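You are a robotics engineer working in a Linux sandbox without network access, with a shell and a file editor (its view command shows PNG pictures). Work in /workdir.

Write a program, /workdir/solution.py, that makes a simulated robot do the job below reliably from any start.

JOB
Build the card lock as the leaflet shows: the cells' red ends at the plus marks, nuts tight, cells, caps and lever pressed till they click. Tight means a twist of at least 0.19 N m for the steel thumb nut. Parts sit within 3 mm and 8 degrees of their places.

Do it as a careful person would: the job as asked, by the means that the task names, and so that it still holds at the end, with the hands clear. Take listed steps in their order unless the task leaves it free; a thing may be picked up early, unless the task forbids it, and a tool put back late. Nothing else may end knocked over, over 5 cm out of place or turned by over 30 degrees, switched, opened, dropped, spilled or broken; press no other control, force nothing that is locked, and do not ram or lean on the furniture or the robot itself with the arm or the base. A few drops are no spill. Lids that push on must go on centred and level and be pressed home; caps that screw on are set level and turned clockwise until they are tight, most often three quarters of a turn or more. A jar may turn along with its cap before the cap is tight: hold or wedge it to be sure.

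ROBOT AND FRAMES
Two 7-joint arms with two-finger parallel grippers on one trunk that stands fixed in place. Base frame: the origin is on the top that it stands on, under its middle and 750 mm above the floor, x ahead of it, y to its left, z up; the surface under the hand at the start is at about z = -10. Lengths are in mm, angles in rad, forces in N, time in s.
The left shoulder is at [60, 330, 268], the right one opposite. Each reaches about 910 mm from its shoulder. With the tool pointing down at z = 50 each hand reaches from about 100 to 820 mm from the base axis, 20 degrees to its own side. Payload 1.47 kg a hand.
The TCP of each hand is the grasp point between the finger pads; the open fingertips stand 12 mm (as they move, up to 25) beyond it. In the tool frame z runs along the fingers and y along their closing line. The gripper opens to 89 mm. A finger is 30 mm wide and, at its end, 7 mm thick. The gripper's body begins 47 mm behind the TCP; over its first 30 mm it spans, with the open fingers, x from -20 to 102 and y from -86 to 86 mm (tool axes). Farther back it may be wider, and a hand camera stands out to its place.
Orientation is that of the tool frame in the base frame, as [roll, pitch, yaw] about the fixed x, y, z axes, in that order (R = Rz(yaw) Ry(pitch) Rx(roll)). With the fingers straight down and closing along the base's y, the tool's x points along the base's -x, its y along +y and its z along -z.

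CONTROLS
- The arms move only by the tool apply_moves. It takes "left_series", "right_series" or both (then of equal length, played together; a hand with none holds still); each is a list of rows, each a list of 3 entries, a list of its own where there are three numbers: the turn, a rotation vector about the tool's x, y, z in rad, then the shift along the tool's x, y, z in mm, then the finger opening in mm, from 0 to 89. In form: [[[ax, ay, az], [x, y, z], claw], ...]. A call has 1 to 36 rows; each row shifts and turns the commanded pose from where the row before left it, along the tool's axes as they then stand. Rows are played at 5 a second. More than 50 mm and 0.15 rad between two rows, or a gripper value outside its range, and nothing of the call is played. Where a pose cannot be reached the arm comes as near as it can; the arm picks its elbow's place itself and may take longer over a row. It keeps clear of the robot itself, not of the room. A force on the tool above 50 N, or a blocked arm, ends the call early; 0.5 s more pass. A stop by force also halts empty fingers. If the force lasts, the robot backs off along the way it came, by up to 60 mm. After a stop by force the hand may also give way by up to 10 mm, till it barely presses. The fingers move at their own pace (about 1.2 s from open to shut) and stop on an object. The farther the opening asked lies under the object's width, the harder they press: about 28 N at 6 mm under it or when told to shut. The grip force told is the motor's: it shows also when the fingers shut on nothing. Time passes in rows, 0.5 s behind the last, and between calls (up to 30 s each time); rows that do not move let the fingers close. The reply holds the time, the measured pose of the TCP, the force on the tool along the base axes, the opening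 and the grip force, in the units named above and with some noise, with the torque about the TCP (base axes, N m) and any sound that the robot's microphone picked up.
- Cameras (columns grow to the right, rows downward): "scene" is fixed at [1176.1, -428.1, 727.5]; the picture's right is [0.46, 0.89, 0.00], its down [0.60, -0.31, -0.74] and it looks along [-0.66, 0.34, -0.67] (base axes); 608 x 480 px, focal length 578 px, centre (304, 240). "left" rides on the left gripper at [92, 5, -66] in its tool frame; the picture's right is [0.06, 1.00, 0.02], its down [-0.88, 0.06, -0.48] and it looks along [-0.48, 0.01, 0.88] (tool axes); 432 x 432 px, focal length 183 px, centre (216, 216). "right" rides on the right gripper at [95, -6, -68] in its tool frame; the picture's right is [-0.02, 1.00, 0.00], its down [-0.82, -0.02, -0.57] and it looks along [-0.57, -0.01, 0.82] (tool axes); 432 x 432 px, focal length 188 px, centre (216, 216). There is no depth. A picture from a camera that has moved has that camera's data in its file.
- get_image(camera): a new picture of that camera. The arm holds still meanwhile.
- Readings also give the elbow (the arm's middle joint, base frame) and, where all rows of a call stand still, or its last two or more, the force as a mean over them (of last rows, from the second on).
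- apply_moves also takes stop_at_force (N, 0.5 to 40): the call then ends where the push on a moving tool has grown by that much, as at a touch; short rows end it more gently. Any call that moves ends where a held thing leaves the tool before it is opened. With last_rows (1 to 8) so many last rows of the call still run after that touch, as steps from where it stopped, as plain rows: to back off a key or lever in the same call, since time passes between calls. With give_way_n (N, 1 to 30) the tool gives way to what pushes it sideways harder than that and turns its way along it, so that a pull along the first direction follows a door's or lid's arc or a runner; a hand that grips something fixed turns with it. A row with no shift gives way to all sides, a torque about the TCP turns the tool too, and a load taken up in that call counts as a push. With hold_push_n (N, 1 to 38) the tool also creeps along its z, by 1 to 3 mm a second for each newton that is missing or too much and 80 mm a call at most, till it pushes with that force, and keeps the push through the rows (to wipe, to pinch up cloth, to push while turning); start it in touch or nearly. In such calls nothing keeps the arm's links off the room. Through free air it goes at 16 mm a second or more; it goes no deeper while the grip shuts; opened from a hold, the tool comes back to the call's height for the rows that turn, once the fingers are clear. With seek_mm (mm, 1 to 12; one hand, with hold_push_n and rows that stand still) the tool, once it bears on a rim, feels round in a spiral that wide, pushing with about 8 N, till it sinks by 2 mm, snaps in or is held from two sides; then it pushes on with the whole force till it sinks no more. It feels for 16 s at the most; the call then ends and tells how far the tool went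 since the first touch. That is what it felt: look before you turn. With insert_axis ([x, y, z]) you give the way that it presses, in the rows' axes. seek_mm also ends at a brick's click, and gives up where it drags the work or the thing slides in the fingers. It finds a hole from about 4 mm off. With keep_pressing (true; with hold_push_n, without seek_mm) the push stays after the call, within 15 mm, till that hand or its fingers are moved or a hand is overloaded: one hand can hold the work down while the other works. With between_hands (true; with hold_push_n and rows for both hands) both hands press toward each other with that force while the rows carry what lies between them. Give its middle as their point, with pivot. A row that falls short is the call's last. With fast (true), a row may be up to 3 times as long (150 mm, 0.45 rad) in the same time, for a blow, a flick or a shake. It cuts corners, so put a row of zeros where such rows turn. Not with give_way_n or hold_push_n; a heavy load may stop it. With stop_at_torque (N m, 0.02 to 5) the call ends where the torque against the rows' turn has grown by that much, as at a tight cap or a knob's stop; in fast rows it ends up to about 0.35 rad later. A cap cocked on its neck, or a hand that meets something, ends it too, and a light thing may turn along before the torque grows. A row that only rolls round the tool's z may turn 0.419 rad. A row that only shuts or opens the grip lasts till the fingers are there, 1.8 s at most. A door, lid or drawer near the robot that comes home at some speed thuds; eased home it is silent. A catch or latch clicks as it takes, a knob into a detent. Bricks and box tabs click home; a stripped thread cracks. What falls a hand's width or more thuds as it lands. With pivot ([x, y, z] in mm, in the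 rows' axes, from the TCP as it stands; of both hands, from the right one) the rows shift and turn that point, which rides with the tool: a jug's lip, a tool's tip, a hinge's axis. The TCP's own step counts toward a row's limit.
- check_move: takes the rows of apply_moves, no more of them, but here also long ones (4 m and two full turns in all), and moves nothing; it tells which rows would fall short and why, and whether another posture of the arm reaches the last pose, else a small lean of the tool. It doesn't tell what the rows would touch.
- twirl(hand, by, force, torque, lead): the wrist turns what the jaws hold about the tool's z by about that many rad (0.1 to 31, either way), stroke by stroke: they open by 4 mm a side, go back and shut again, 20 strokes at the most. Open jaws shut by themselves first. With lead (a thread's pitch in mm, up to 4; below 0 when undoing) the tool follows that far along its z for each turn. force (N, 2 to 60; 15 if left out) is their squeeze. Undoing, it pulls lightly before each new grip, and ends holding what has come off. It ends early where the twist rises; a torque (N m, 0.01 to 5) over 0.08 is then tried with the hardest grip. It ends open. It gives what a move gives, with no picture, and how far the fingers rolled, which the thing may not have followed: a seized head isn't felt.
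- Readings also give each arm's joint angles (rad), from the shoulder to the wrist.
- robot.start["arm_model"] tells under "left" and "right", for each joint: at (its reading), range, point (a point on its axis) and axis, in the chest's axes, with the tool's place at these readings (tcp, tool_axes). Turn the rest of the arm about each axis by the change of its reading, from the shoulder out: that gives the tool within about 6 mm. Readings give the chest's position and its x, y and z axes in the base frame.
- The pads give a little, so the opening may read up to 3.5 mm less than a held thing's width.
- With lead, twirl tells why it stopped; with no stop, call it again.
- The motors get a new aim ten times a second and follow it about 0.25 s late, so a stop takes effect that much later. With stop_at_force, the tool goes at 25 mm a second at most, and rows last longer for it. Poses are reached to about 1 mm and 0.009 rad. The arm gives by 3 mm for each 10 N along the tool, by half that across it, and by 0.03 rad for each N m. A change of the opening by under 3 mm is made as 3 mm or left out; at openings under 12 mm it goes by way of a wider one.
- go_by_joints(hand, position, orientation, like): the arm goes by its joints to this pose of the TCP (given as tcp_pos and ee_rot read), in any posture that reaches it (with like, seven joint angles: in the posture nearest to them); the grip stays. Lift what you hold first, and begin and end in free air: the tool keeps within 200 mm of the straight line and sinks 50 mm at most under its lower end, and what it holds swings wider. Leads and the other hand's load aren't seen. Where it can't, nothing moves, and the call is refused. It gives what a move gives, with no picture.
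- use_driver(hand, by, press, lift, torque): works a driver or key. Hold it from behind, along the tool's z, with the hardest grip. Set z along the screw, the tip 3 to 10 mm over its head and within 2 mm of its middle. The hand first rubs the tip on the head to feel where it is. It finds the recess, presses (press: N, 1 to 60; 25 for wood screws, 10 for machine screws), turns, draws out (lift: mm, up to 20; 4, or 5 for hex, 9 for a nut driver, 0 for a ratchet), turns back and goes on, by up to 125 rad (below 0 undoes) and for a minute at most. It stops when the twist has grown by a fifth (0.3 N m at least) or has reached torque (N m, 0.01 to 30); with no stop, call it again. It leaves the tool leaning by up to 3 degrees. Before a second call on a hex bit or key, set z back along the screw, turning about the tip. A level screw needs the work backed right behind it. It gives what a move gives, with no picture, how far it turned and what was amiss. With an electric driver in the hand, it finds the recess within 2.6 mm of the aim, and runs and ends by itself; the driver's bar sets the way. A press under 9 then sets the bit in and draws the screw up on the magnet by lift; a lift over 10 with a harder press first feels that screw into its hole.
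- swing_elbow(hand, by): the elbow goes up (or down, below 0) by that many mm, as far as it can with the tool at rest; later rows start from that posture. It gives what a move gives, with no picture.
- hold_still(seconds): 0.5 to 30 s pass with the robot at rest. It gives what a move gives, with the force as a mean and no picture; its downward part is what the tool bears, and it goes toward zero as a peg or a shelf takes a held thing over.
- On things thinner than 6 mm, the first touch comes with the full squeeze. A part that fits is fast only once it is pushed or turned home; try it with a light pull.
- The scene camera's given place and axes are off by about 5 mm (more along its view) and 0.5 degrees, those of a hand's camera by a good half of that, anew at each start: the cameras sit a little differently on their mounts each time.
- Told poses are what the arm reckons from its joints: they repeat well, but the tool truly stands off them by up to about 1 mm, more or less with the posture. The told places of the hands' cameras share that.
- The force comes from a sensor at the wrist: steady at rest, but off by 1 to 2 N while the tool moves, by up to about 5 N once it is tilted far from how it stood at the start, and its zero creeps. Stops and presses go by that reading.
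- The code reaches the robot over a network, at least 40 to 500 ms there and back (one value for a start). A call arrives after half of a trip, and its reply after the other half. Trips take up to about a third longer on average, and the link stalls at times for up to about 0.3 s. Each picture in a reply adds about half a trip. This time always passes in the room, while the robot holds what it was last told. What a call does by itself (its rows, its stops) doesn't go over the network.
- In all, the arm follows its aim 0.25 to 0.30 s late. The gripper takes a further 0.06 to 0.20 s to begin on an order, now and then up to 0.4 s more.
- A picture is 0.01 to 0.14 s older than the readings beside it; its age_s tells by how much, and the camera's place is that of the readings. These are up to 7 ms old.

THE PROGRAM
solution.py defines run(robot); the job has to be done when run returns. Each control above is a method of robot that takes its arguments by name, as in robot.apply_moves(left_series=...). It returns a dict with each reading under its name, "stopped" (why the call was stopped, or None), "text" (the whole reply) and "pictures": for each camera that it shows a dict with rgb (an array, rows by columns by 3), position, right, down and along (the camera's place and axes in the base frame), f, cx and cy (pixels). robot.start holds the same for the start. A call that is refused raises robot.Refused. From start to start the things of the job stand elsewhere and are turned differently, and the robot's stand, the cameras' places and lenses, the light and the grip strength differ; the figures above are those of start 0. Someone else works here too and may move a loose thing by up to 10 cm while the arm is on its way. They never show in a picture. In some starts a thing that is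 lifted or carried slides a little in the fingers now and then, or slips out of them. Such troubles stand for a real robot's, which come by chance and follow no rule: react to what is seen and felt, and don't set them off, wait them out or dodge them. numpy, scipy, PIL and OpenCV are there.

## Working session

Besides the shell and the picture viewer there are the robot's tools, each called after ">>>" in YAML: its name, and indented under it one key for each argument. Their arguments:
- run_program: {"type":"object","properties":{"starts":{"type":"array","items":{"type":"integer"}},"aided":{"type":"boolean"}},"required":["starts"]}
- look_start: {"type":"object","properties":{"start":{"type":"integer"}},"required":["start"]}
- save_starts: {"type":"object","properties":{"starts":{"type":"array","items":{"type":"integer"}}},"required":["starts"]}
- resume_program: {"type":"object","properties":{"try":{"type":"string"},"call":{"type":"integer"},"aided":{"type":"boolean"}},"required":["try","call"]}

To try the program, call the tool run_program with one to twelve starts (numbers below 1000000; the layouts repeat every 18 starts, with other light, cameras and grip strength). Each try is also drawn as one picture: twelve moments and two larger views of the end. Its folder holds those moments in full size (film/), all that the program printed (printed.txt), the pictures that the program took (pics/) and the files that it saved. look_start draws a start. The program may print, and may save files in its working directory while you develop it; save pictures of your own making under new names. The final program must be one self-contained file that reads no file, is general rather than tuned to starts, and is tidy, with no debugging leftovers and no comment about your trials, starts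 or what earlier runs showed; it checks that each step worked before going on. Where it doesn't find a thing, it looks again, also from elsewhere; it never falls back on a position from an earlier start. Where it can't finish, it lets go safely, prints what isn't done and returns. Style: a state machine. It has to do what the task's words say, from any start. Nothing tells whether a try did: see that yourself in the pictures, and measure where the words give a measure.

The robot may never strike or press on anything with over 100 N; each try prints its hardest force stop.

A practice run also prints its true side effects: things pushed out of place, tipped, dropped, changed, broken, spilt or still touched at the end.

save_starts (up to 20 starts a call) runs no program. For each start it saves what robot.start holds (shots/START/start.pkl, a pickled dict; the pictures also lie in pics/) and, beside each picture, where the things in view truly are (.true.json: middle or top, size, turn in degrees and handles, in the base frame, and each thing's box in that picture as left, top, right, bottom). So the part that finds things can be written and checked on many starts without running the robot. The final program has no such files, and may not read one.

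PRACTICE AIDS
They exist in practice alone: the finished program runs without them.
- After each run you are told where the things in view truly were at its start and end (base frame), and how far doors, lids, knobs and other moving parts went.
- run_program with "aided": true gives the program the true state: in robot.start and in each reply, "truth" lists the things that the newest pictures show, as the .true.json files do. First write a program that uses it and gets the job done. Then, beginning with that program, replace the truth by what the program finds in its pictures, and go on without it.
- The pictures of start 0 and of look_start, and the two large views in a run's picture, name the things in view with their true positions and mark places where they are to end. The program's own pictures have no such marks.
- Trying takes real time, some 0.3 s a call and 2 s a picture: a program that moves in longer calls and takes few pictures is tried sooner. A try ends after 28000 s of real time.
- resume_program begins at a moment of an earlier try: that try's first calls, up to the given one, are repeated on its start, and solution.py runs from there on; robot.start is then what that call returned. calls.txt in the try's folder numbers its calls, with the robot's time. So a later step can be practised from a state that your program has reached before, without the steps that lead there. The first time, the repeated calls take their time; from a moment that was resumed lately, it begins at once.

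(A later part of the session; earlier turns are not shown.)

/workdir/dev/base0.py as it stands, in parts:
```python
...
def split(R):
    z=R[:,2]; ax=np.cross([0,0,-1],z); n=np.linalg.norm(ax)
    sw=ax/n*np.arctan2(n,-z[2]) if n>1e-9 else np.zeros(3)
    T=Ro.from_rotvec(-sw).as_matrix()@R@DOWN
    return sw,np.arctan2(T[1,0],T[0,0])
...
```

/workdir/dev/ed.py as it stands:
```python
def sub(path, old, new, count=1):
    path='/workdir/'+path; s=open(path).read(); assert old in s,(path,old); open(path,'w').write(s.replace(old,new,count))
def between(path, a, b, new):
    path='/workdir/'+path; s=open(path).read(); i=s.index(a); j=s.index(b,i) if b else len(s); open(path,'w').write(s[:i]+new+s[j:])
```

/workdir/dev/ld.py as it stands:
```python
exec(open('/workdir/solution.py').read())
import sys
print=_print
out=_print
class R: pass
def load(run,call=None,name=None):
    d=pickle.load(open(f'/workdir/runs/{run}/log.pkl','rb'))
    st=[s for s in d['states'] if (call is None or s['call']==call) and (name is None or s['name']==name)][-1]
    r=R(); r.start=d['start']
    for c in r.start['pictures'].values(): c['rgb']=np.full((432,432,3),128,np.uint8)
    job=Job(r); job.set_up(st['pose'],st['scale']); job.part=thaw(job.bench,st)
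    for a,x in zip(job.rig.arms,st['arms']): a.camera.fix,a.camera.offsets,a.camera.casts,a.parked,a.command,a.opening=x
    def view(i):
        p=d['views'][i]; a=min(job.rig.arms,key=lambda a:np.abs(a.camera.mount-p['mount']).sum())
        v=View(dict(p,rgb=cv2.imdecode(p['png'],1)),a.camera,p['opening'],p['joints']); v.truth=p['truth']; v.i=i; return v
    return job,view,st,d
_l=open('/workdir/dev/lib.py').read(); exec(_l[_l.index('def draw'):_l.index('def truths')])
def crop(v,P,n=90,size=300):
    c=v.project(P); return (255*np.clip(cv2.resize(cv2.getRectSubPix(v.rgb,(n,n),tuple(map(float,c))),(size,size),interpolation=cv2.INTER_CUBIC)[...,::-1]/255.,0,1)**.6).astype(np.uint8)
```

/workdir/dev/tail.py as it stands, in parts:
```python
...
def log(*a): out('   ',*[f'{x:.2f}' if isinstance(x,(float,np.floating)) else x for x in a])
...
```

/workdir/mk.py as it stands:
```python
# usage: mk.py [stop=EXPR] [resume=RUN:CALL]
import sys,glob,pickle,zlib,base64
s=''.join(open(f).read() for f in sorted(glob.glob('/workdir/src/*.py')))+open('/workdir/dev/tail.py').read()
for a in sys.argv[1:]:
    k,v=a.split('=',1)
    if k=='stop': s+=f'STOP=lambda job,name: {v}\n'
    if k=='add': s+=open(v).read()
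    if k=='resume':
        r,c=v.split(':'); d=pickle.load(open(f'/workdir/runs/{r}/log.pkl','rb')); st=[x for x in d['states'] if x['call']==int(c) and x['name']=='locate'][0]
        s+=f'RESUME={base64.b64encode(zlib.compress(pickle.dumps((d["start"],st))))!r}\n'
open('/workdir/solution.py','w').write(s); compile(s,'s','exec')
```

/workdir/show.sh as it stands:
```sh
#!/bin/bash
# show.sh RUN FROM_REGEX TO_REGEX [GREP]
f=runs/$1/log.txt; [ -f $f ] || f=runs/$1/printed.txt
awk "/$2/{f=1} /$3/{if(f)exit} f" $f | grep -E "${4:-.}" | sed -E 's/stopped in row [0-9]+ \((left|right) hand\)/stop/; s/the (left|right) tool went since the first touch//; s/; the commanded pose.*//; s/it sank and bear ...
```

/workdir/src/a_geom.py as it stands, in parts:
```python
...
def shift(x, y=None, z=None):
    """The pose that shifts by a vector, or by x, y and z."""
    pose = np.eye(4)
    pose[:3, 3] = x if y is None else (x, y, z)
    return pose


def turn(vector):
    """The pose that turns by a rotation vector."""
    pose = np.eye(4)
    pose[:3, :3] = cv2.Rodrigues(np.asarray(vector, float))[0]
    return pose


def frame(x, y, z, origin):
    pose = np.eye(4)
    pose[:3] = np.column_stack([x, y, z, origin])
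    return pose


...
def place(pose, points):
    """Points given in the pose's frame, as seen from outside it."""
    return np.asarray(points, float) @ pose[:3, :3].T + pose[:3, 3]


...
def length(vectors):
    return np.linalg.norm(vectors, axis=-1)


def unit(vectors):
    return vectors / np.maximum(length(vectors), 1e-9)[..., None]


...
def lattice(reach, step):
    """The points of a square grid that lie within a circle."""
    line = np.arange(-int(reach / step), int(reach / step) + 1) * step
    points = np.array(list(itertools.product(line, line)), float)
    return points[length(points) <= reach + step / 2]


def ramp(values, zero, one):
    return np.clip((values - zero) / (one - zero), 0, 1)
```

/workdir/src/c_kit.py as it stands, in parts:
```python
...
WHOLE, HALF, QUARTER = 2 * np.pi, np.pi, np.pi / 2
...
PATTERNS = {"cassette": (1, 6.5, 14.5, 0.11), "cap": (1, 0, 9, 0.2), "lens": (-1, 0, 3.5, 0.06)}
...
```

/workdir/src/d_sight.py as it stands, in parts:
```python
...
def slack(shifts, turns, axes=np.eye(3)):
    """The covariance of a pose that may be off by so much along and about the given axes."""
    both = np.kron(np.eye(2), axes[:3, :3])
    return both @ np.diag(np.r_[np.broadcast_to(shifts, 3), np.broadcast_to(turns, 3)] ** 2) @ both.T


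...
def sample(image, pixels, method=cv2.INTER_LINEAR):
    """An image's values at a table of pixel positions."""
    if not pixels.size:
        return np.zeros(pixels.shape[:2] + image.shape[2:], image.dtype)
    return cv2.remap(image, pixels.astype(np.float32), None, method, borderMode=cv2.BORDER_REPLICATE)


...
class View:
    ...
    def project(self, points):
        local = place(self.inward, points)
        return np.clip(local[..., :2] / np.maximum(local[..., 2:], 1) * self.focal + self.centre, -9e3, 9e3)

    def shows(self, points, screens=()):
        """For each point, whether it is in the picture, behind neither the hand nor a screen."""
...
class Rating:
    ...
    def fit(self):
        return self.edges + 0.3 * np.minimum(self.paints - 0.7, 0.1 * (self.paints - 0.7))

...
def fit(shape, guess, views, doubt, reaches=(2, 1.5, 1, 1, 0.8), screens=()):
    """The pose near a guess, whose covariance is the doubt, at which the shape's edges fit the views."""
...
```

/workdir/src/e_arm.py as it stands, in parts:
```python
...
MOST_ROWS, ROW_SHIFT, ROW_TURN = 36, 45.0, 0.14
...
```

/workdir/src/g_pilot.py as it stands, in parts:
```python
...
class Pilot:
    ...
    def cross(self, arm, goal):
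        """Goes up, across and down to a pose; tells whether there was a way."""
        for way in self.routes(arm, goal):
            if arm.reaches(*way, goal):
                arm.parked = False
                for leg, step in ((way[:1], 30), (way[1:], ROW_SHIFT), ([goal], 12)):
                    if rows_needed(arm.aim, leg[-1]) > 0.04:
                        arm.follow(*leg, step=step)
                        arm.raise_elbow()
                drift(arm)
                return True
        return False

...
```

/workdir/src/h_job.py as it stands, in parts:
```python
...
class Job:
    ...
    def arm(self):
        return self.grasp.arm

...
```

```bash
cd /workdir && ./show.sh 033_start39 '^\[' 'locate lens' ' grasp|close|Setb' | cut -c1-140| head -50
```

```text
 close 1 cap [342.1 99.3 28.2] z [0.13 0.99 -0.01] <m-0.02 e0.09 p0.31 s0.59> err [1.1 -23.7 11.2] tilt 180 yaw -44.0
 close 41 cap [340.3 123.1 14.8] z [-0.01 0.01 1.] <m0.38 e0.41 p0.69 s0.85> err [-0.7 0.1 -2.2] tilt 180 yaw -44.0
 close 42 cap [340.6 122.7 15.] z [-0.01 0.01 1.] <m0.39 e0.41 p0.65 s0.99> err [-0.4 -0.3 -2.] tilt 180 yaw -44.0
 grasp 2 right 5.82 tilt 0.63/0.94 [-7.58 0. 2.36] 38 18 8
 close 37 cap [302.3 1.5 28.2] z [-0.87 0.5 -0.01] <m0.34 e0.42 p0.60 s0.69> err [0.3 -0.5 -0.8] tilt 90 yaw 61.0
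 grasp 2 right 5.15 tilt 0.95/0.63 [4.34 0. 9.78] 38 18 8
 close 50 cap [304.1 1.6 14.8] z [-0.01 -0. 1.] <m0.47 e0.47 p0.72 s0.99> err [0.1 0.6 -2.2] tilt 180 yaw -136.0
 grasp 2 left 5.81 tilt 0.63/0.94 [-7.58 0. 2.36] 38 18 8
 close 43 cap [304.6 -1.2 27.9] z [-0.88 -0.48 -0.] <m0.40 e0.44 p0.66 s0.81> err [0.6 0.8 -1.1] tilt 90 yaw -62.0
 grasp 2 left 4.77 tilt 1.10/0.47 [0.23 0. 6.8] 38 18 8
 close 48 cap [303.1 0.2 14.7] z [-0. 0.01 1.] <m0.45 e0.45 p0.69 s0.99> err [0.1 0.2 -2.3] tilt 180 yaw -125.0
 grasp 2 left 5.80 tilt 0.63/0.94 [-7.58 0. 2.36] 38 18 8
 close 45 cap [304.3 -1.3 27.8] z [-0.88 -0.48 -0.02] <m0.42 e0.46 p0.68 s0.80> err [0.3 0.7 -1.2] tilt 90 yaw -61.0
 grasp 2 left 5.33 tilt 0.96/0.63 [4.05 0. 10.19] 38 18 8
 close 50 cap [302.6 0.2 14.7] z [0. 0.01 1.] <m0.47 e0.47 p0.70 s0.99> err [-0.4 0.2 -2.3] tilt 180 yaw -127.0
 grasp 2 right 5.79 tilt 0.63/0.94 [-7.58 0. 2.36] 38 18 8
 close 36 cap [310.7 11.2 28.2] z [-0.87 0.49 -0.] <m0.33 e0.39 p0.61 s0.79> err [0.7 0.2 -0.8] tilt 90 yaw -119.0
 grasp 2 right 5.05 tilt 0.94/0.63 [4.34 0. 9.78] 38 18 8
 close 51 cap [304.3 0.4 14.9] z [-0.01 -0.01 1.] <m0.48 e0.48 p0.72 s0.99> err [0.3 0.4 -2.1] tilt 180 yaw -83.0
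 grasp 2 right 5.78 tilt 0.62/0.94 [-7.58 0. 2.36] 38 18 8
 close 40 cap [300.6 -1.1 28.4] z [0.87 -0.49 -0.01] <m0.37 e0.44 p0.67 s0.69> err [-0.4 -0.1 -0.6] tilt 90 yaw 60.0
 grasp 2 right 3.90 tilt 0.48/0.70 [2.23 0. 6.11] 38 18 8
 close 61 cap [298.3 2.4 16.] z [0. 0. 1.] <m0.58 e0.58 p0.81 s0.99> err [-0.7 0.4 -1.] tilt 0 yaw -13.0
 grasp 0 left 0.73 tilt 0.00/0.00 [0. 0. 6.25] 38 18 8
```

```bash
cd /workdir && export OMP_NUM_THREADS=1 && python mk.py && cat > v/t.py <<'E'
exec(open('/workdir/dev/ld.py').read())
import glob
for run in sorted(glob.glob('runs/02[4-9]_*')+glob.glob('runs/03*')):
  try:
    job,view,st,d=load(run[5:],None,'end')
    for s in d['states']:
        k=[p for p in s['parts'] if p[4]]
        if s['name']=='choose_grasp' and k[0][0] in PATTERNS:
            kind,T=k[0][:2]
            if abs(T[2,2])>.97: continue
            vs=[view(i) for i in range(s['nview']-3,s['nview'])]
            sh=job.bench.shapes[kind]; face,inner,outer,c=PATTERNS[kind]; o=[]
            for v in vs:
                cs=unit(v.eye-place(T,sh.middle))@T[:3,2]
                top=place(T,[(*g,sh.high[2]*(cs>0)) for g in lattice(outer,.5) if length(g)>=inner])
                o+=[f'{cs:.2f}:{np.log(sample(v.rgb,v.project(top)[None]).mean(2)+20).std():.2f}']
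            print(run[5:],kind,T[2,2].round(2),*o)
  except Exception as e: print(run,str(e)[:30])
E
python v/t.py
```

```text
024_start1 cap 0.95 0.76:0.69 0.93:0.57 0.62:0.30
026_start15 cassette 0.93 0.66:0.20 0.97:0.23 0.86:0.21
026_start16 cassette 0.89 0.57:0.18 0.96:0.22 0.87:0.23
026_start19 cap 0.95 0.70:0.46 0.67:0.65 0.95:0.55
028_start27 cap 0.95 0.90:0.38 0.70:0.58 0.93:0.62
030_start27 lens -0.0 0.48:0.04 -0.46:0.27 -0.10:0.15
031_start33 cassette 0.93 0.66:0.27 0.96:0.31 0.87:0.29
031_start34 cassette 0.9 0.59:0.17 0.95:0.25 0.87:0.24
032_start37 cap 0.95 0.68:0.31 0.79:0.40 0.84:0.45
033_start39 cap -0.01 0.06:0.15 0.02:0.15 -0.57:0.44
033_start39 cap -0.0 0.07:0.14 0.05:0.11 -0.55:0.69
033_start39 cap -0.02 0.06:0.25 0.05:0.07 -0.55:0.68
033_start39 cap -0.0 0.08:0.17 0.03:0.26 -0.56:0.52
033_start39 cap -0.01 -0.07:0.15 -0.04:0.23 0.56:0.46
```

```bash
cd /workdir && export OMP_NUM_THREADS=1 && python - <<'E'
exec(open('/workdir/dev/ed.py').read())
between('src/h_job.py','def settled(part, views):','class Hunch:','''def pattern_vote(part, view):
    """Above 0 if the face of a part that a view shows is as plain or as patterned as its pose has it."""
    face, inner, outer, contrast = PATTERNS[part.kind]
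    facing = unit(view.eye - part.middle) @ part.pose[:3, 2]
    spots = place(part.pose, [(*spot, part.shape.high[2] * (facing > 0))
                              for spot in lattice(outer, 0.5) if length(spot) >= inner])
    shades = np.log(sample(view.rgb, view.project(spots)[None]).mean(2) + 20)
    return face * np.sign(facing) * (shades.std() - contrast) * ramp(abs(facing), 0.3, 0.6) * view.shows(spots).all()


def settled(part, views):
    """The part's pose, with what its outline leaves open: a cell's roll, or which way round two faces are."""
    pose = part.pose
    if part.kind == "cell":
        side = unit(np.cross(Z, pose[:3, 0]))
        return frame(pose[:3, 0], side, np.cross(pose[:3, 0], side), pose[:3, 3])
    if part.kind in PATTERNS and sum(pattern_vote(part, view) for view in views) < 0:
        flipped = pose @ shift(2 * part.shape.middle) @ turn(HALF * X)
        return fit(part.shape, flipped, views, slack((0.5, 0.5, 1.5), 0.01, pose))
    return pose


''')
E
python mk.py; ./show.sh 032_start37 '^\[' XXX '^\[' | awk '{t=substr($2,2); if(t-l>110)print p, t-l; l=t; p=$0}';  ./show.sh 032_start37 '^\[' XXX ' grasp [12]'
```

```text
[0 t0 cpu5 v2] measure_chassis cell 249
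[659 t1219 cpu252 v135] tighten nut 302
[772 t1610 cpu259 v145] tighten nut 302
 grasp 2 right 5.13 tilt 0.30/0.63 [-0.29 0. 7.96] 40 6 4
 grasp 2 right 5.49 tilt 0.36/0.66 [7.57 -0.1 12.45] 40 18 4
 grasp 2 right 5.61 tilt 0.61/0.94 [-8.93 0. 12.19] 40 18 8
 grasp 1 left 6.72 tilt 0.19/1.40 [-1.05 -41.08 35.2] 18 18 8
```

```bash
cd /workdir && ./show.sh 032_start37 'locate cap' 'locate lens' | cut -c1-170 | head -24; ./show.sh 032_start37 'tighten nut' 'inspect' | cut -c1-170 | sed -n '2,4p;$p'; for r in runs/03[12]_*; do echo -n "$(grep -c twirl $r/log.txt) "; done
```

```text
[841 t1920 cpu260 v147] locate cap
 SHORT 845 (row 4: the arm would meet the robot's body; short by 6.0 mm and 0.105 rad; another posture of the arm reaches the last pose)
 close 59 cap [176.7 308.3 8.7] z [-0.32 -0. 0.95] <m0.56 e0.56 p0.76 s0.97> err [0.7 0.3 -0.3] tilt 19 yaw 122.0
[853 t1942 cpu262 v150] judge cap
[853 t1942 cpu262 v150] choose_grasp cap
 grasp 2 right 5.13 tilt 0.30/0.63 [-0.29 0. 7.96] 40 6 4
 SHORT 863 (row 1: the arm would meet the other arm; short by 10.0 mm and 0.0 rad; another posture of the arm reaches the last pose)
 grasp 2 right 5.49 tilt 0.36/0.66 [7.57 -0.1 12.45] 40 18 4
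 SHORT 866 (row 1: the arm would meet the other arm; short by 9.0 mm and 0.0 rad; another posture of the arm reaches the last pose)
 grasp 2 right 5.61 tilt 0.61/0.94 [-8.93 0. 12.19] 40 18 8
 SHORT 867 (row 8: the arm would meet the robot's body; short by 1.0 mm and 0.122 rad; another posture of the arm reaches the last pose)
 SHORT 868 (row 8: the arm would meet the robot's body; short by 1.0 mm and 0.07 rad; another posture of the arm reaches the last pose)
 SHORT 876 (row 1: joint 3 at its end (1 is at the shoulder); short by 270.0 mm and 2.251 rad; another posture of the arm reaches the last pose)
[876 t2000 cpu278 v150] pick cap
 pregrasp [-0.66 -0.65 -0.06] <m0.61 e0.61 p0.73 s0.99>
 left -0.56 width -0.65 27.6 [2.1 0.4 -1.]
 hold v151 [0.63 0.64] [-0.5 0. 0.2] [-0.1 -0.4 -0.1] [-1.2 -0. 0.9] [-0.5 0.1 0.] err [-0.2 -0.3 0.9]
[882 t2011 cpu278 v152] set_down cap
 hold v152 [0.64 0.64] [-0.1 -0. 0.1] [0. 0. 0.] [-1.3 -0. 1.2] [-0.1 0.4 -0.3] err [0.2 0.4 0.5]
[891 t2035 cpu278 v153] locate cap
 close 62 cap [285.1 -4.7 17.1] z [-0. 0.01 1.] <m0.59 e0.59 p0.81 s0.99> err [0.1 -0.7 -0.9] tilt 0 yaw -86.0
[904 t2055 cpu280 v156] judge cap
[904 t2055 cpu280 v156] choose_grasp cap
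 grasp 0 right 0.58 tilt 0.01/0.00 [0. 0. 4.55] 40 18 8
 twirl [0.32 0.04 -0.68] [0. 0. 1.39] 10.51 
 twirl [-0.17 -0.46 -0.48] [-0. -0. 1.4] 12.51 
 twirl [0.13 -0.06 0.22] [0. -0. 1.4] 12.81 
 twirl [-0.51 -0.56 -0.65] [-0. -0. 0.22] 13.61 fingers rolled: 0.82 ; strokes: 2 ; stopped: the twist at the wrist rose to the torque asked for
48 51 49 48 65 54 52 53 54 59 49 59 48 55 50 52 
```

```bash
cd /workdir && python - <<'E'
import glob,re
for f in sorted(glob.glob('runs/0[23]*/log.txt')):
    L=open(f).read().split('\n'); st=''
    for i,l in enumerate(L):
        if l.startswith('['): st=l.split('] ')[-1]
        if l.startswith('Setback') and 'left the' in l:
            nx=next((j for j in range(i,len(L)) if 'choose_grasp' in L[j] or 'fasten' in L[j]),None)
            c=[x for x in L[i:nx] if x.strip().startswith('close')]
            sb=sum(x.startswith('Setback') for x in L[i+1:nx])
            print(f[5:-8],st,re.findall(r'row (\d+)',l),'sb',sb,'' if nx else 'NEVER',re.sub(r' +',' ',re.sub(r'z \[.*tilt','tilt',c[-1]))[:70] if c else '')
E
```

```text
022_start8 carry cell ['4'] sb 0   close 20 cell [459.4 276.7 14.6] tilt 135 yaw -120.0
022_start8 carry spindle ['17'] sb 0   close 20 spindle [ 439.8 -185.7 30.1] tilt 0 yaw -94.0
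024_start13 pick nut ['4'] sb 0   close 20 nut [259.5 187.1 8.2] tilt 0 yaw 143.0
024_start3 carry nut ['1'] sb 1   close 20 nut [257.8 184.8 7.4] tilt 90 yaw -132.0
024_start3 pick nut ['4'] sb 0   close 20 nut [253.5 179.7 6.4] tilt 90 yaw -132.0
025_start13 carry motor ['26'] sb 1   close 36 motor [410.4 -70.3 42.8] tilt 90 yaw -128.0
025_start8 carry nut ['10'] sb 1   close 51 nut [383.4 234.2 12.2] tilt 0 yaw 86.0
026_start14 carry motor ['2'] sb 0   close 60 motor [500. -27.9 16.4] tilt 0 yaw -129.0
026_start14 carry spindle ['6'] sb 0   close 55 spindle [ 472.9 -210.6 9.8] tilt 90 yaw -177.0
026_start14 pick spindle ['4'] sb 0   close 53 spindle [ 473.3 -212.9 10. ] tilt 90 yaw -177.0
026_start16 carry cassette ['6'] sb 0   close 68 cassette [458.3 141.7 12.1] tilt 0 yaw -62.0
026_start16 pick lever ['3'] sb 0   close 48 lever [131.7 -96.7 3.2] tilt 90 yaw 4.0
026_start24 carry cassette ['2'] sb 0   close 72 cassette [283.9 318.9 10.6] tilt 0 yaw 77.0
026_start3 carry lever ['6'] sb 0   close 59 lever [ 227.5 -280.5 19.4] tilt 90 yaw 154.0
028_start20 put_aside cover ['27'] sb 0   close 69 cover [ 291.9 -111.1 26.3] tilt 0 yaw 89.0
028_start20 carry cap ['8'] sb 0   close 65 cap [310.6 46.3 17.8] tilt 0 yaw -170.0
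028_start22 carry cell ['11'] sb 0   close 55 cell [415.8 266.9 17.1] tilt 18 yaw 32.0
028_start27 carry lens ['2'] sb 0   close 62 lens [ 95. -38.3 4.1] tilt 180 yaw 55.0
029_start27 set_down lens ['19'] sb 0   close 59 lens [333.1 -21.4 15.2] tilt 180 yaw 116.0
031_start29 pick cell [] sb 0   close 63 cell [427.6 323.4 10.7] tilt 16 yaw -84.0
031_start33 carry lever ['13'] sb 0   close 54 lever [ 159.9 -184.8 15.2] tilt 90 yaw -64.0
031_start33 put_aside lever ['14'] sb 0   close 56 lever [ 349.4 -146.1 18.2] tilt 90 yaw -59.0
031_start34 carry lens ['7'] sb 0   close 67 lens [267.9 90.5 11.1] tilt 0 yaw 26.0
032_start38 carry lens ['5'] sb 0   close 64 lens [194.6 42.3 18.3] tilt 0 yaw 112.0
032_start39 carry cap ['8'] sb 0   close 45 cap [340.6 122.7 14.8] tilt 180 yaw -44.0
032_start42 carry cassette ['8'] sb 0   close 70 cassette [310. 176.1 10.3] tilt 0 yaw 109.0
```

```bash
cd /workdir && export OMP_NUM_THREADS=1 && python - <<'E'
exec(open('/workdir/dev/ed.py').read())
sub('src/g_pilot.py','''(way[1:], ROW_SHIFT), ([goal], 12)):''','''(way[1:], 20 if arm.load else ROW_SHIFT), ([goal], 12)):''')
E
python mk.py; df -h /workdir | tail -1; du -sh runs
```

```text
/dev/vda        252G  6.6G   75G   9% /
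5.1G	runs
```

>>> run_program:
  starts: [44,45,46,47,48,49,50,51]
  aided: true

```text
start 44: the program ran to its end; ended at 2192 s after 1083 calls; force stops 0; side effects: none; picture: runs/034_start44/film.png
truly, at the start (base frame, mm): spring cassette middle [385.0, -224.0, 13.0], turned 105.0 degrees; square spindle middle [473.0, -277.0, 30.0], turned 4.0 degrees; clutch motor middle [364.0, -181.0, 15.0], turned 63.0 degrees; reader circuit middle [317.0, -281.0, 13.0], turned 20.0 degrees; bronze lock cover middle [288.0, 99.0, 19.0], turned -90.0 degrees; lock cell middle [485.0, 267.0, 12.0], turned 84.0 degrees; lock cell middle [482.0, 180.0, 12.0], turned -91.0 degrees; lock cell middle [454.0, 289.0, 12.0], turned 76.0 degrees; lock cell middle [443.0, 195.0, 12.0], turned 86.0 degrees; steel thumb nut middle [383.0, 234.0, 12.0], turned 86.0 degrees; steel thumb nut middle [360.0, 207.0, 12.0], turned 92.0 degrees; round reader cap middle [260.0, 370.0, 1.0], turned -22.0 degrees; green signal lens middle [194.0, 12.0, 1.0], turned 69.0 degrees; door lever middle [192.0, -261.0, 10.0], turned 123.0 degrees; lock chassis middle [416.0, -5.0, 41.0], turned -94.0 degrees; card lock board middle [374.0, -2.0, 12.0], turned -94.0 degrees
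truly, at the end (base frame, mm): bronze lock cover middle [417.0, -4.0, 47.0], turned -94.0 degrees; steel thumb nut middle [407.0, -128.0, 69.0], turned -142.0 degrees; steel thumb nut middle [425.0, 118.0, 69.0], turned -27.0 degrees; round reader cap middle [416.0, -23.0, 65.0], turned 68.0 degrees; green signal lens middle [418.0, 15.0, 65.0], turned 158.0 degrees; door lever middle [365.0, -95.0, 83.0], turned -94.0 degrees
[1083] The lock is built.
[1083] END left 0 t 2191.5 MB 466

start 45: the program ran to its end; ended at 1935 s after 973 calls; force stops 0; side effects: none; picture: runs/034_start45/film.png
truly, at the start (base frame, mm): spring cassette middle [500.0, -23.0, 17.0], turned 72.0 degrees; square spindle middle [434.0, -229.0, 34.0], turned -69.0 degrees; clutch motor middle [315.0, 19.0, 19.0], turned 41.0 degrees; reader circuit middle [359.0, -268.0, 17.0], turned -120.0 degrees; bronze lock cover middle [205.0, 184.0, 23.0], turned 81.0 degrees; lock cell middle [489.0, 323.0, 16.0], turned 85.0 degrees; lock cell middle [483.0, 230.0, 16.0], turned -99.0 degrees; lock cell middle [417.0, 347.0, 16.0], turned 81.0 degrees; lock cell middle [410.0, 259.0, 16.0], turned 84.0 degrees; steel thumb nut middle [343.0, 333.0, 16.0], turned -141.0 degrees; steel thumb nut middle [344.0, 250.0, 16.0], turned 138.0 degrees; round reader cap middle [300.0, 404.0, 7.0], turned -170.0 degrees; green signal lens middle [163.0, 22.0, 4.0], turned -142.0 degrees; door lever middle [152.0, -189.0, 14.0], turned -158.0 degrees; card lock leaflet middle [649.0, -19.0, 126.0], turned -95.0 degrees; lock chassis middle [394.0, 41.0, 46.0], turned -95.0 degrees
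truly, at the end (base frame, mm): bronze lock cover middle [395.0, 41.0, 52.0], turned -95.0 degrees; steel thumb nut middle [384.0, -84.0, 74.0], turned -18.0 degrees; steel thumb nut middle [405.0, 167.0, 74.0], turned 66.0 degrees; round reader cap middle [393.0, 22.0, 71.0], turned 138.0 degrees; green signal lens middle [396.0, 60.0, 71.0], turned 108.0 degrees; door lever middle [341.0, -54.0, 89.0], turned -91.0 degrees
[973] The lock is built.
[973] END left 0 t 1935.4 MB 512

start 46: the program ran to its end; ended at 2287 s after 995 calls; force stops 0; side effects: none; picture: runs/034_start46/film.png
truly, at the start (base frame, mm): spring cassette middle [450.0, -168.0, 16.0], turned 169.0 degrees; square spindle middle [500.0, -204.0, 32.0], turned -173.0 degrees; clutch motor middle [334.0, 72.0, 18.0], turned -31.0 degrees; reader circuit middle [515.0, -282.0, 11.0], turned 9.0 degrees; bronze lock cover middle [274.0, 42.0, 22.0], turned -88.0 degrees; lock cell middle [458.0, 345.0, 15.0], turned 88.0 degrees; lock cell middle [463.0, 259.0, 15.0], turned -86.0 degrees; lock cell middle [377.0, 343.0, 15.0], turned 86.0 degrees; lock cell middle [387.0, 247.0, 15.0], turned -89.0 degrees; steel thumb nut middle [338.0, 356.0, 15.0], turned -95.0 degrees; steel thumb nut middle [336.0, 243.0, 15.0], turned 176.0 degrees; round reader cap middle [264.0, 393.0, 3.0], turned 74.0 degrees; green signal lens middle [180.0, 196.0, 3.0], turned -100.0 degrees; door lever middle [295.0, -176.0, 18.0], turned -40.0 degrees; lock chassis middle [410.0, 52.0, 44.0], turned -86.0 degrees; card lock board middle [368.0, 49.0, 15.0], turned -86.0 degrees
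truly, at the end (base frame, mm): bronze lock cover middle [411.0, 54.0, 50.0], turned -86.0 degrees; steel thumb nut middle [420.0, -70.0, 71.0], turned 74.0 degrees; steel thumb nut middle [401.0, 176.0, 71.0], turned 134.0 degrees; round reader cap middle [412.0, 35.0, 68.0], turned 167.0 degrees; green signal lens middle [409.0, 72.0, 68.0], turned -173.0 degrees; door lever middle [373.0, -43.0, 86.0], turned -86.0 degrees
[995] The lock is built.
[995] END left 0 t 2286.8 MB 481

start 47: the program ran to its end; ended at 2158 s after 1102 calls; force stops 0; side effects: none; picture: runs/034_start47/film.png
truly, at the start (base frame, mm): spring cassette middle [194.0, 423.0, 11.0], turned -109.0 degrees; square spindle middle [450.0, -199.0, 29.0], turned -1.0 degrees; clutch motor middle [349.0, -89.0, 14.0], turned 171.0 degrees; reader circuit middle [425.0, -224.0, 11.0], turned -81.0 degrees; bronze lock cover middle [235.0, 93.0, 18.0], turned 96.0 degrees; lock cell middle [419.0, 407.0, 10.0], turned 96.0 degrees; lock cell middle [428.0, 324.0, 10.0], turned -84.0 degrees; lock cell middle [341.0, 393.0, 10.0], turned -88.0 degrees; lock cell middle [371.0, 334.0, 10.0], turned 92.0 degrees; steel thumb nut middle [269.0, 456.0, -1.0], turned 124.0 degrees; steel thumb nut middle [280.0, 278.0, 11.0], turned 67.0 degrees; round reader cap middle [472.0, 153.0, 10.0], turned 136.0 degrees; green signal lens middle [149.0, 202.0, -1.0], turned 155.0 degrees; door lever middle [200.0, -144.0, 13.0], turned -179.0 degrees; lock chassis middle [377.0, 107.0, 41.0], turned -84.0 degrees; card lock leaflet middle [635.0, 63.0, 115.0], turned -85.0 degrees
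truly, at the end (base frame, mm): bronze lock cover middle [380.0, 110.0, 48.0], turned -85.0 degrees; steel thumb nut middle [369.0, 237.0, 70.0], turned 171.0 degrees; steel thumb nut middle [389.0, -19.0, 70.0], turned -14.0 degrees; round reader cap middle [381.0, 90.0, 66.0], turned 7.0 degrees; green signal lens middle [378.0, 129.0, 66.0], turned 71.0 degrees; door lever middle [341.0, 7.0, 85.0], turned -84.0 degrees
[243] Setback: the right hand did not arrive: stopped in row 1 (right hand): the held thing left the tool; the commanded pose is now the measured one.
[901] Setback: the fingers missed the lens.
[1002] Setback: the left hand did not arrive: stopped in row 12 (left hand): the held thing left the tool; the commanded pose is now the measured one.
[1102] The lock is built.
[1102] END left 0 t 2158.2 MB 542

start 48: the program ran to its end; ended at 2163 s after 988 calls; force stops 0; side effects: none; picture: runs/034_start48/film.png
truly, at the start (base frame, mm): spring cassette middle [206.0, 231.0, 12.0], turned -179.0 degrees; square spindle middle [486.0, -277.0, 29.0], turned 172.0 degrees; clutch motor middle [453.0, -223.0, 15.0], turned 12.0 degrees; reader circuit middle [372.0, -318.0, 12.0], turned 68.0 degrees; bronze lock cover middle [192.0, -28.0, 19.0], turned 89.0 degrees; lock cell middle [425.0, 268.0, 11.0], turned 95.0 degrees; lock cell middle [409.0, 197.0, 11.0], turned -83.0 degrees; lock cell middle [370.0, 272.0, 11.0], turned 88.0 degrees; lock cell middle [375.0, 183.0, 11.0], turned 95.0 degrees; steel thumb nut middle [305.0, 333.0, 0.0], turned -107.0 degrees; steel thumb nut middle [309.0, 186.0, 12.0], turned -17.0 degrees; round reader cap middle [336.0, -227.0, 11.0], turned -85.0 degrees; green signal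 lens middle [169.0, 152.0, 11.0], turned -41.0 degrees; door lever middle [267.0, -281.0, 15.0], turned 162.0 degrees; card lock leaflet middle [623.0, 31.0, 125.0], turned -90.0 degrees; lock chassis middle [381.0, -21.0, 41.0], turned -85.0 degrees
truly, at the end (base frame, mm): bronze lock cover middle [381.0, -21.0, 47.0], turned -85.0 degrees; steel thumb nut middle [392.0, -146.0, 68.0], turned -55.0 degrees; steel thumb nut middle [370.0, 102.0, 68.0], turned 79.0 degrees; round reader cap middle [383.0, -40.0, 65.0], turned 81.0 degrees; green signal lens middle [379.0, -2.0, 65.0], turned -77.0 degrees; door lever middle [344.0, -119.0, 83.0], turned -85.0 degrees
[988] The lock is built.
[988] END left 0 t 2162.6 MB 528

start 49: the program ran to its end; ended at 2728 s after 1346 calls; force stops 1, the hardest at 50 N; side effects: none; picture: runs/034_start49/film.png
truly, at the start (base frame, mm): spring cassette middle [492.0, -235.0, 18.0], turned -3.0 degrees; square spindle middle [468.0, -311.0, 34.0], turned -28.0 degrees; clutch motor middle [489.0, -79.0, 20.0], turned 95.0 degrees; reader circuit middle [373.0, -357.0, 13.0], turned -135.0 degrees; bronze lock cover middle [188.0, -163.0, 19.0], turned -93.0 degrees; lock cell middle [485.0, 259.0, 17.0], turned 79.0 degrees; lock cell middle [452.0, 195.0, 17.0], turned -87.0 degrees; lock cell middle [395.0, 248.0, 17.0], turned 97.0 degrees; lock cell middle [413.0, 188.0, 17.0], turned -84.0 degrees; steel thumb nut middle [359.0, 324.0, 10.0], turned 39.0 degrees; steel thumb nut middle [363.0, 203.0, 17.0], turned 29.0 degrees; round reader cap middle [296.0, 347.0, 6.0], turned 57.0 degrees; green signal lens middle [283.0, 149.0, 17.0], turned 114.0 degrees; door lever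 middle [288.0, -269.0, 20.0], turned 154.0 degrees; lock chassis middle [408.0, -11.0, 46.0], turned -88.0 degrees; card lock board middle [366.0, -13.0, 17.0], turned -88.0 degrees
truly, at the end (base frame, mm): bronze lock cover middle [399.0, -12.0, 52.0], turned -88.0 degrees; steel thumb nut middle [403.0, -133.0, 73.0], turned -47.0 degrees; steel thumb nut middle [396.0, 110.0, 73.0], turned 152.0 degrees; round reader cap middle [400.0, -31.0, 70.0], turned -145.0 degrees; green signal lens middle [399.0, 6.0, 70.0], turned 77.0 degrees; door lever middle [358.0, -106.0, 87.0], turned -88.0 degrees
[510] Setback: the right hand did not arrive: stopped in row 5 (right hand): the held thing left the tool; the commanded pose is now the measured one.
[746] Setback: the nut is not where it was seen.
[871] Setback: the nut is not where it was seen.
[1237] Setback: the right hand did not arrive: stopped in row 27 (right hand): the held thing left the tool; the commanded pose is now the measured one.
[1346] The lock is built.
[1346] END left 0 t 2728.2 MB 496

start 50: the program ran to its end; ended at 1939 s after 998 calls; force stops 0; side effects: none; picture: runs/034_start50/film.png
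truly, at the start (base frame, mm): spring cassette middle [253.0, 236.0, 14.0], turned 30.0 degrees; square spindle middle [500.0, -305.0, 31.0], turned -176.0 degrees; clutch motor middle [501.0, -29.0, 17.0], turned -129.0 degrees; reader circuit middle [374.0, -382.0, 3.0], turned -87.0 degrees; bronze lock cover middle [282.0, -33.0, 20.0], turned -86.0 degrees; lock cell middle [441.0, 258.0, 13.0], turned 98.0 degrees; lock cell middle [443.0, 181.0, 13.0], turned -92.0 degrees; lock cell middle [402.0, 257.0, 13.0], turned -85.0 degrees; lock cell middle [410.0, 173.0, 13.0], turned 96.0 degrees; steel thumb nut middle [284.0, 279.0, 14.0], turned 141.0 degrees; steel thumb nut middle [316.0, 158.0, 14.0], turned -48.0 degrees; round reader cap middle [518.0, 49.0, 13.0], turned -11.0 degrees; green signal lens middle [199.0, -135.0, 2.0], turned -106.0 degrees; door lever middle [289.0, -255.0, 16.0], turned 108.0 degrees; lock chassis middle [416.0, -21.0, 42.0], turned -85.0 degrees; card lock board middle [374.0, -24.0, 14.0], turned -85.0 degrees
truly, at the end (base frame, mm): bronze lock cover middle [416.0, -21.0, 48.0], turned -84.0 degrees; steel thumb nut middle [404.0, 100.0, 69.0], turned -153.0 degrees; steel thumb nut middle [427.0, -141.0, 69.0], turned 169.0 degrees; round reader cap middle [418.0, -39.0, 66.0], turned -29.0 degrees; green signal lens middle [414.0, -2.0, 66.0], turned -87.0 degrees; door lever middle [381.0, -117.0, 83.0], turned -85.0 degrees
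[998] The lock is built.
[998] END left 0 t 1939.0 MB 461

start 51: the program ran to its end; ended at 1880 s after 1011 calls; force stops 0; side effects: none; picture: runs/034_start51/film.png
truly, at the start (base frame, mm): spring cassette middle [501.0, -33.0, 13.0], turned 50.0 degrees; square spindle middle [415.0, -248.0, 33.0], turned 137.0 degrees; clutch motor middle [406.0, -181.0, 19.0], turned 160.0 degrees; reader circuit middle [342.0, -299.0, 12.0], turned -77.0 degrees; bronze lock cover middle [172.0, 103.0, 20.0], turned 71.0 degrees; lock cell middle [467.0, 328.0, 15.0], turned -85.0 degrees; lock cell middle [465.0, 254.0, 15.0], turned -94.0 degrees; lock cell middle [413.0, 305.0, 15.0], turned 89.0 degrees; lock cell middle [407.0, 242.0, 15.0], turned 87.0 degrees; steel thumb nut middle [390.0, 407.0, 4.0], turned 24.0 degrees; steel thumb nut middle [362.0, 226.0, 16.0], turned -159.0 degrees; round reader cap middle [259.0, 327.0, 15.0], turned -22.0 degrees; green signal lens middle [219.0, 354.0, 15.0], turned 106.0 degrees; door lever middle [231.0, -181.0, 18.0], turned 20.0 degrees; lock chassis middle [384.0, 44.0, 44.0], turned -93.0 degrees; card lock board middle [343.0, 46.0, 16.0], turned -93.0 degrees
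truly, at the end (base frame, mm): bronze lock cover middle [384.0, 45.0, 50.0], turned -93.0 degrees; steel thumb nut middle [378.0, -77.0, 71.0], turned 61.0 degrees; steel thumb nut middle [390.0, 165.0, 71.0], turned -69.0 degrees; round reader cap middle [384.0, 26.0, 68.0], turned 138.0 degrees; green signal lens middle [385.0, 63.0, 68.0], turned -64.0 degrees; door lever middle [335.0, -45.0, 86.0], turned -94.0 degrees
[870] Setback: the right hand did not arrive: stopped in row 19 (right hand): the held thing left the tool; the commanded pose is now the measured one.
[1011] The lock is built.
[1011] END left 0 t 1880.1 MB 464
```

```bash
cd /workdir; grep -n -i "force\b.*50\|above\|overload" runs/034_start49/calls.txt | head -3; head -c 400 runs/034_start49/calls.txt; echo; ./show.sh 034_start49 '^\[' XXX 'TRUE-MOVE.*(chassis|cover)|push 3|MISS|close.*nut|found nut|Setb' | cut -c1-140
```

```text
1 4.8 s check_move
2 12.4 s apply_moves
3 12.8 s check_move
4 20.9 s apply_moves
5 22.8 s apply_moves
6 24.0 s apply_moves
7 24.4 s get_image
8 25.0 s check_move
9 28.3 s apply_moves
10 28.6 s get_image
11 29.2 s check_move
12 32.7 s apply_moves
13 33.1 s get_image
14 33.8 s check_move
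15 37.3 s apply_moves
16 37.7 s get_image
17 38.3 s check_move
18 41.4 s apply_moves
19 41.8 s get_image
20 42.4 
 MISS 5 [-0.03 -0.73 2.04] [-0.21 0.17 0.03]
 found nut [362.8 202.6 17.3] z [0. 0.01 1.] <m0.58 e0.57 p0.87 s1.02> err [-0.2 -0.4 0.3] tilt 0 yaw 29.0
 MISS 249 [-1.72 0.07 -1.35] [-0.14 0.02 0.21]
 MISS 304 [-0.23 2.11 -0.94] [0.08 0.33 -0.28]
 MISS 510 [-130.01 29.6 40.09] [0.06 -0.29 17.76]
Setback: the right hand did not arrive: stop: the held thing left the tool
 MISS 576 [0.3 2.42 -1.92] [0.07 0.09 0.11]
 TRUE-MOVE 584 apply_moves chassis [408. -11. 46. 0.] -> [399. -13. 46. 0.]
 close 48 nut [358.1 202.3 17.7] z [-0. 0.02 1.] <m0.45 e0.45 p0.92 s0.99> err [1.1 -0.7 0.7] tilt 0 yaw 28.0
 close 9 nut [465.7 -260.8 20.] z [-0.15 -0.67 0.72] <m0.06 e0.06 p0.69 s1.15> err [69.7 -369.8 -53.] tilt 0 yaw 152.0
 close 42 nut [536.6 -167.6 7.4] z [0.67 -0.01 0.74] <m0.39 e0.37 p0.82 s1.46> err [140.6 -276.6 -65.6] tilt 0 yaw 152.0
 close 28 nut [550.8 -172.5 9.] z [-0.98 -0.07 -0.18] <m0.25 e0.26 p0.63 s1.35> err [154.8 -281.5 -64.] tilt 0 yaw 152.0
 close 28 nut [550.8 -172.5 9.] z [-0.98 -0.07 -0.18] <m0.25 e0.26 p0.63 s1.35> err [154.8 -281.5 -64.] tilt 0 yaw 152.0
 close 25 nut [550.8 -172.5 9.] z [-0.98 -0.07 -0.18] <m0.25 e0.26 p0.63 s1.35> err [154.8 -281.5 -64.] tilt 0 yaw 152.0
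Setback: the nut is not where it was seen.
 found nut [461.3 -290.8 18.4] z [-0.05 -0.18 -0.98] <m0.29 e0.28 p0.77 s1.24> err [65.3 -399.8 -54.6] tilt 0 yaw 152.0
 close 27 nut [461.3 -291.1 16.1] z [0.17 0.28 0.95] <m0.22 e0.30 p0.55 s0.74> err [65.3 -400.1 -56.9] tilt 0 yaw 152.0
 close 26 nut [459.3 -288.9 16.7] z [-0.2 0.14 -0.97] <m0.21 e0.24 p0.59 s1.25> err [63.3 -397.9 -56.3] tilt 0 yaw 152.0
 close 28 nut [512.4 -304.2 22.6] z [1. 0.01 0.02] <m0.26 e0.25 p0.77 s1.43> err [116.4 -413.2 -50.4] tilt 0 yaw 152.0
 close 27 nut [501.4 -325.8 18.1] z [0.03 -0.95 0.31] <m0.22 e0.25 p0.57 s1.18> err [105.4 -434.8 -54.9] tilt 0 yaw 152.0
 close 39 nut [517.1 -182.6 22.6] z [1. 0.01 0.] <m0.34 e0.33 p0.68 s1.63> err [121.1 -291.6 -50.4] tilt 0 yaw 152.0
 close 18 nut [522.9 -170. 20.2] z [-0.88 0.02 0.47] <m0.13 e0.16 p0.57 s1.13> err [126.9 -279. -52.8] tilt 0 yaw 152.0
 close 15 nut [517.5 -166.4 26.5] z [-0.93 0.14 0.35] <m0.10 e0.13 p0.58 s1.20> err [121.5 -275.4 -46.5] tilt 0 yaw 152.0
 close 15 nut [522.9 -170. 20.2] z [-0.88 0.02 0.47] <m0.13 e0.16 p0.57 s1.13> err [126.9 -279. -52.8] tilt 0 yaw 152.0
Setback: the nut is not where it was seen.
 found nut [358.4 323.5 10.6] z [-0.61 0.79 0.02] <m0.34 e0.32 p0.84 s1.29> err [-0.6 -0.5 0.6] tilt 90 yaw 39.0
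 close 47 nut [359. 324.2 10.6] z [-0.63 0.77 0.01] <m0.40 e0.38 p0.93 s1.24> err [-0. 0.2 0.6] tilt 90 yaw 39.0
 close 44 nut [359.4 324.4 10.5] z [-0.63 0.78 -0.01] <m0.37 e0.35 p0.93 s1.25> err [0.4 0.4 0.5] tilt 90 yaw 39.0
 MISS 1093 [1.07 -1.74 0.16] [-0.07 -0.1 0.14]
 push 30 [0.77 0.23 -1.6] [0.04 0.1 -0.09] [-10. -9.1 30.3] heard: snap ; stops so far: 1, the hardest at 50 N
 MISS 1154 [0.78 0.47 2.76] [-0.1 -0.16 -0.12]
 MISS 1237 [87.32 -20.86 14.86] [6.61 30.52 -87.93]
Setback: the right hand did not arrive: stop: the held thing left the tool
 MISS 1311 [3.6 0.68 -0.21] [-0.12 0.24 -0.13]
 push 30 [2.14 -1.71 -1.19] [-0.21 -0.05 0.12] [-9.4 8.8 29.7] stops so far: 1, the hardest at 50 N
 push 38 [2.24 -1.81 -1.29] [-0.26 -0.17 0.12] [-10.5 10.4 36.5] stops so far: 1, the hardest at 50 N
```

```bash
cd /workdir && ./show.sh 034_start47 'locate lens' 'carry' | grep -v SHORT | cut -c1-140; ./show.sh 034_start45 'release lever' XXX | grep -v SHORT | cut -c1-140 | tail -22
```

```text
[868 t1737 cpu193 v147] locate lens
 MISS 871 [-1.36 0.52 -2.51] [-0.12 0.13 0.09]
 course blocked [8 9 10 11 12 13 14 15] 18
 close 60 lens [149.7 201.8 -0.7] z [-0.02 -0. 1.] <m0.57 e0.57 p0.72 s1.00> err [0.7 -0.2 0.3] tilt 0 yaw 155.0
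[887 t1772 cpu194 v150] judge lens
[887 t1772 cpu194 v150] choose_grasp lens
 grasp 0 right 3.95 tilt 0.29/0.31 [8.41 0. 10.52] 16 6 8
[897 t1794 cpu196 v150] pick lens
 pregrasp [0.47 -0. -0.07] <m0.44 e0.46 p0.78 s0.89>
 left 1.50 width -15.70 22.4 [0.3 -0.7 7.]
Setback: the fingers missed the lens.
[901 t1802 cpu196 v151] recover lens
[903 t1805 cpu196 v151] locate lens
 course blocked [20 21 22] 23
 course blocked [20 21 22] 23
 course blocked [8 9 10 11 12 13 14 15] 18
 close 65 lens [143.6 199.6 -0.6] z [-0.03 0.01 1.] <m0.60 e0.60 p0.75 s1.00> err [0.6 -0.4 0.4] tilt 0 yaw 130.0
[922 t1840 cpu198 v154] judge lens
[922 t1840 cpu198 v154] choose_grasp lens
 grasp 0 right 3.45 tilt 0.28/0.31 [8.71 0. 9.57] 16 18 8
[932 t1859 cpu200 v154] pick lens
 pregrasp [-0.47 0.64 0.08] <m0.54 e0.57 p0.83 s0.87>
 left -0.82 width 0.00 27.7 [-0.7 0.3 0.]
 hold v155 [0.36 0.37] [-0.1 0. -0.1] [0. 0.1 -0.] [-0.3 0.5 0.2] [-0.5 1. 1.1] err [-0.8 -1.3 -1.2]
 land [0. 0. 0.] -> [1.25 -0.73 0.37] [-0.11 -0.15 0.12] [-1. -0.4 2.8]
[948 t1891 cpu232 v157] push_home lever
 push 14 [1.99 -1.04 -0.1] [-0.1 -0.28 0.21] [-3. 3.9 14.9] 
 push 22 [2.09 -1.04 -0.5] [-0.11 -0.4 0.26] [-3.7 4.6 20.2] 
 TRUE-SLIDE 951 apply_moves [-47.2 -0.2 30.4] -> [-48. -0.1 27.1] 22.60
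 push 30 [2.89 -1.03 -3.7] [0.05 -0.53 0.32] [-5.7 10.3 31.3] 
 push 38 [2.89 -1.23 -3.8] [0.15 -0.65 0.32] [-7.7 12.9 37.5] 
 TRUE-SLIDE 953 apply_moves [-48.1 -0.2 26.9] -> [-51.6 1.1 30.8] 31.20
[954 t1905 cpu232 v157] fasten lever
[954 t1905 cpu232 v157] press lever
 touch [1.29 -0.5 3.2] [0.1 -0.6 0.9]
 TRUE-MOVE 960 apply_moves spindle [386. -54. 66. 3.] -> [387. -54. 66. 0.]
 SOUND 960 apply_moves snap
 push 14 [5.55 -1.8 -3.22] [-0.45 -0.77 0.23] [5.8 -1.2 12.3] heard: snap
[961 t1917 cpu232 v157] inspect lever
 track 0 [0.25 0.16] -0.13 0.51
 seat0 lever [340.7 -50.7 87.6] z [0. 0.01 1.] <m0.33 e0.35 p0.72 s0.83> err [-0.3 3.3 -1.4] tilt 0 yaw -91.0
 seat1 lever [340.1 -53.6 88.9] z [0.02 0.03 1.] <m0.45 e0.48 p0.76 s0.83> err [-0.9 0.4 -0.1] tilt 0 yaw -91.0
 SEAT lever [0.76 -1.33 -1.06] 4.35 <m0.45 e0.48 p0.76 s0.83> True
 piece cover <m0.35 e0.51 p0.93 s0.36>
The lock is built.
END left 0 t 1935.4 MB 512
```

```bash
cd /workdir && awk '/^\[5[3-9][0-9] /{f=1} /^\[6[0-9][0-9] /{exit} f' runs/034_start49/log.txt | tr -s ' ' | cut -c1-150 | head -40; for r in runs/03[124]_*; do awk '/push_home lever/{f=1} f&&/ push /{printf "%s%s ", $2, (/snap/?"*":"")} f&&/press lever/{printf "| "}' $r/log.txt; echo -n "; "; done
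```

```text
[533 t947 cpu173 v110] judge spindle
[533 t947 cpu173 v110] choose_grasp spindle
 grasp 0 right 0.74 tilt 0.02/0.00 [ 0. 0. 34.07] 7 18 8
[537 t951 cpu173 v110] pick spindle
 pregrasp [ 0.02 -0.12 0.01] <m0.47 e0.46 p0.89 s1.05>
 left -0.76 width 0.07 28.0 [ 0. 0.4 -0.3]
 hold v111 [0.44 0.38] [0.2 0.1 0.3] [-0. -0.4 -0. ] [ 0.1 -0. -0.2] [ 0.4 -2.2 -0.4] err [-0. 0.6 0.4]
[543 t962 cpu173 v112] carry spindle
 hold v112 [0.26 0.36] [-0. -0.3 -0.1] [ 0.3 0.4 -0. ] [-0.3 -0.7 -0.1] [-0.6 -1.4 0.3] err [-0.2 0.3 0.6]
 track 0 [-0.23 -0.13] 0.01 0.47
[548 t969 cpu174 v113] insert spindle
 hold v113 [0.31 0.3 ] [-0.3 0. -0.2] [-0.1 0.1 0. ] [-0.3 -0.3 -0.3] [-0.8 0.1 -0.2] err [-0.6 -1. -0.4]
 track 0 [-0.2 -0.42] 0.01 0.46
 land [0. 0. 0.] -> [ 0.46 -0.05 -0.26] [-0.04 0.09 0.06] [-0.6 -0.2 2.5]
[552 t980 cpu175 v114] release spindle
[554 t983 cpu175 v114] fasten spindle
[554 t983 cpu175 v114] inspect spindle
 track 0 [0.27 0.43] -0.12 0.50
 seat0 spindle [ 411.5 -103.5 65.2] z [0.02 0.01 1. ] <m0.41 e0.47 p0.74 s0.68> err [-0.5 -0.5 0.2] tilt 0 yaw 2.0
 SEAT spindle [-0.07 -0.44 0.18] 1.31 <m0.41 e0.47 p0.74 s0.68> True
 piece circuit <m0.42 e0.53 p0.67 s0.58>
 piece motor <m0.53 e0.59 p0.77 s0.76>
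 piece cassette <m0.53 e0.60 p0.95 s0.71>
 piece spindle <m0.41 e0.47 p0.74 s0.68>
[561 t993 cpu177 v116] locate cover
 close 70 cover [ 187.7 -163.3 19.6] z [-0.16 -0.01 0.99] <m0.67 e0.69 p0.90 s0.91> err [-0.3 -0.3 0.6] tilt 9 yaw -93.0
[571 t1008 cpu179 v119] judge cover
[571 t1008 cpu179 v119] choose_grasp cover
 grasp 0 left 1.33 tilt 0.21/0.16 [ 0.47 -0. 13.72] 54 18 8
 MISS 576 [ 0.3 2.42 -1.92] [0.07 0.09 0.11]
[580 t1028 cpu180 v119] pick cover
 pregrasp [ 0.14 -0.56 0.15] <m0.51 e0.63 p0.93 s0.59>
 TRUE-MOVE 584 apply_moves cassette [ 412. -104. 48. 0.] -> [ 401. -105. 48. 0.]
 TRUE-MOVE 584 apply_moves spindle [ 412. -103. 65. 0.] -> [ 402. -105. 65. 0.]
 TRUE-MOVE 584 apply_moves motor [410. -69. 51. 0.] -> [400. -72. 51. 0.]
 TRUE-MOVE 584 apply_moves circuit [409. -30. 52. 0.] -> [400. -32. 52. 0.]
 TRUE-MOVE 584 apply_moves lens [283. 149. 17. 0.] -> [277. 150. 17. 0.]
 TRUE-MOVE 584 apply_moves lever [ 288. -269. 20. 90.] -> [ 278. -269. 20. 90.]
 TRUE-MOVE 584 apply_moves card lock board [366. -13. 17. 0.] -> [355. -14. 17. 0.]
 TRUE-MOVE 584 apply_moves chassis [408. -11. 46. 0.] -> [399. -13. 46. 0.]
14 22 30* ; 14 22* ; 14 22* ; 14 22* ; 14 22 30* ; 14 22 30 38 | 14 22* ; 14* ; 14* ; 14 22* ; 14 22 30* ; 14 22* ; ; 14 22* ; 14 22* ; 14 22 30* ; 14 22 30* ; 14 22* ; 14 22 30 38 | 14* ; 14 22* ; 14* ; 14 22 30* ; 14 22 30 38 ; 14 22 30* ; 14 22 30* ; 
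```

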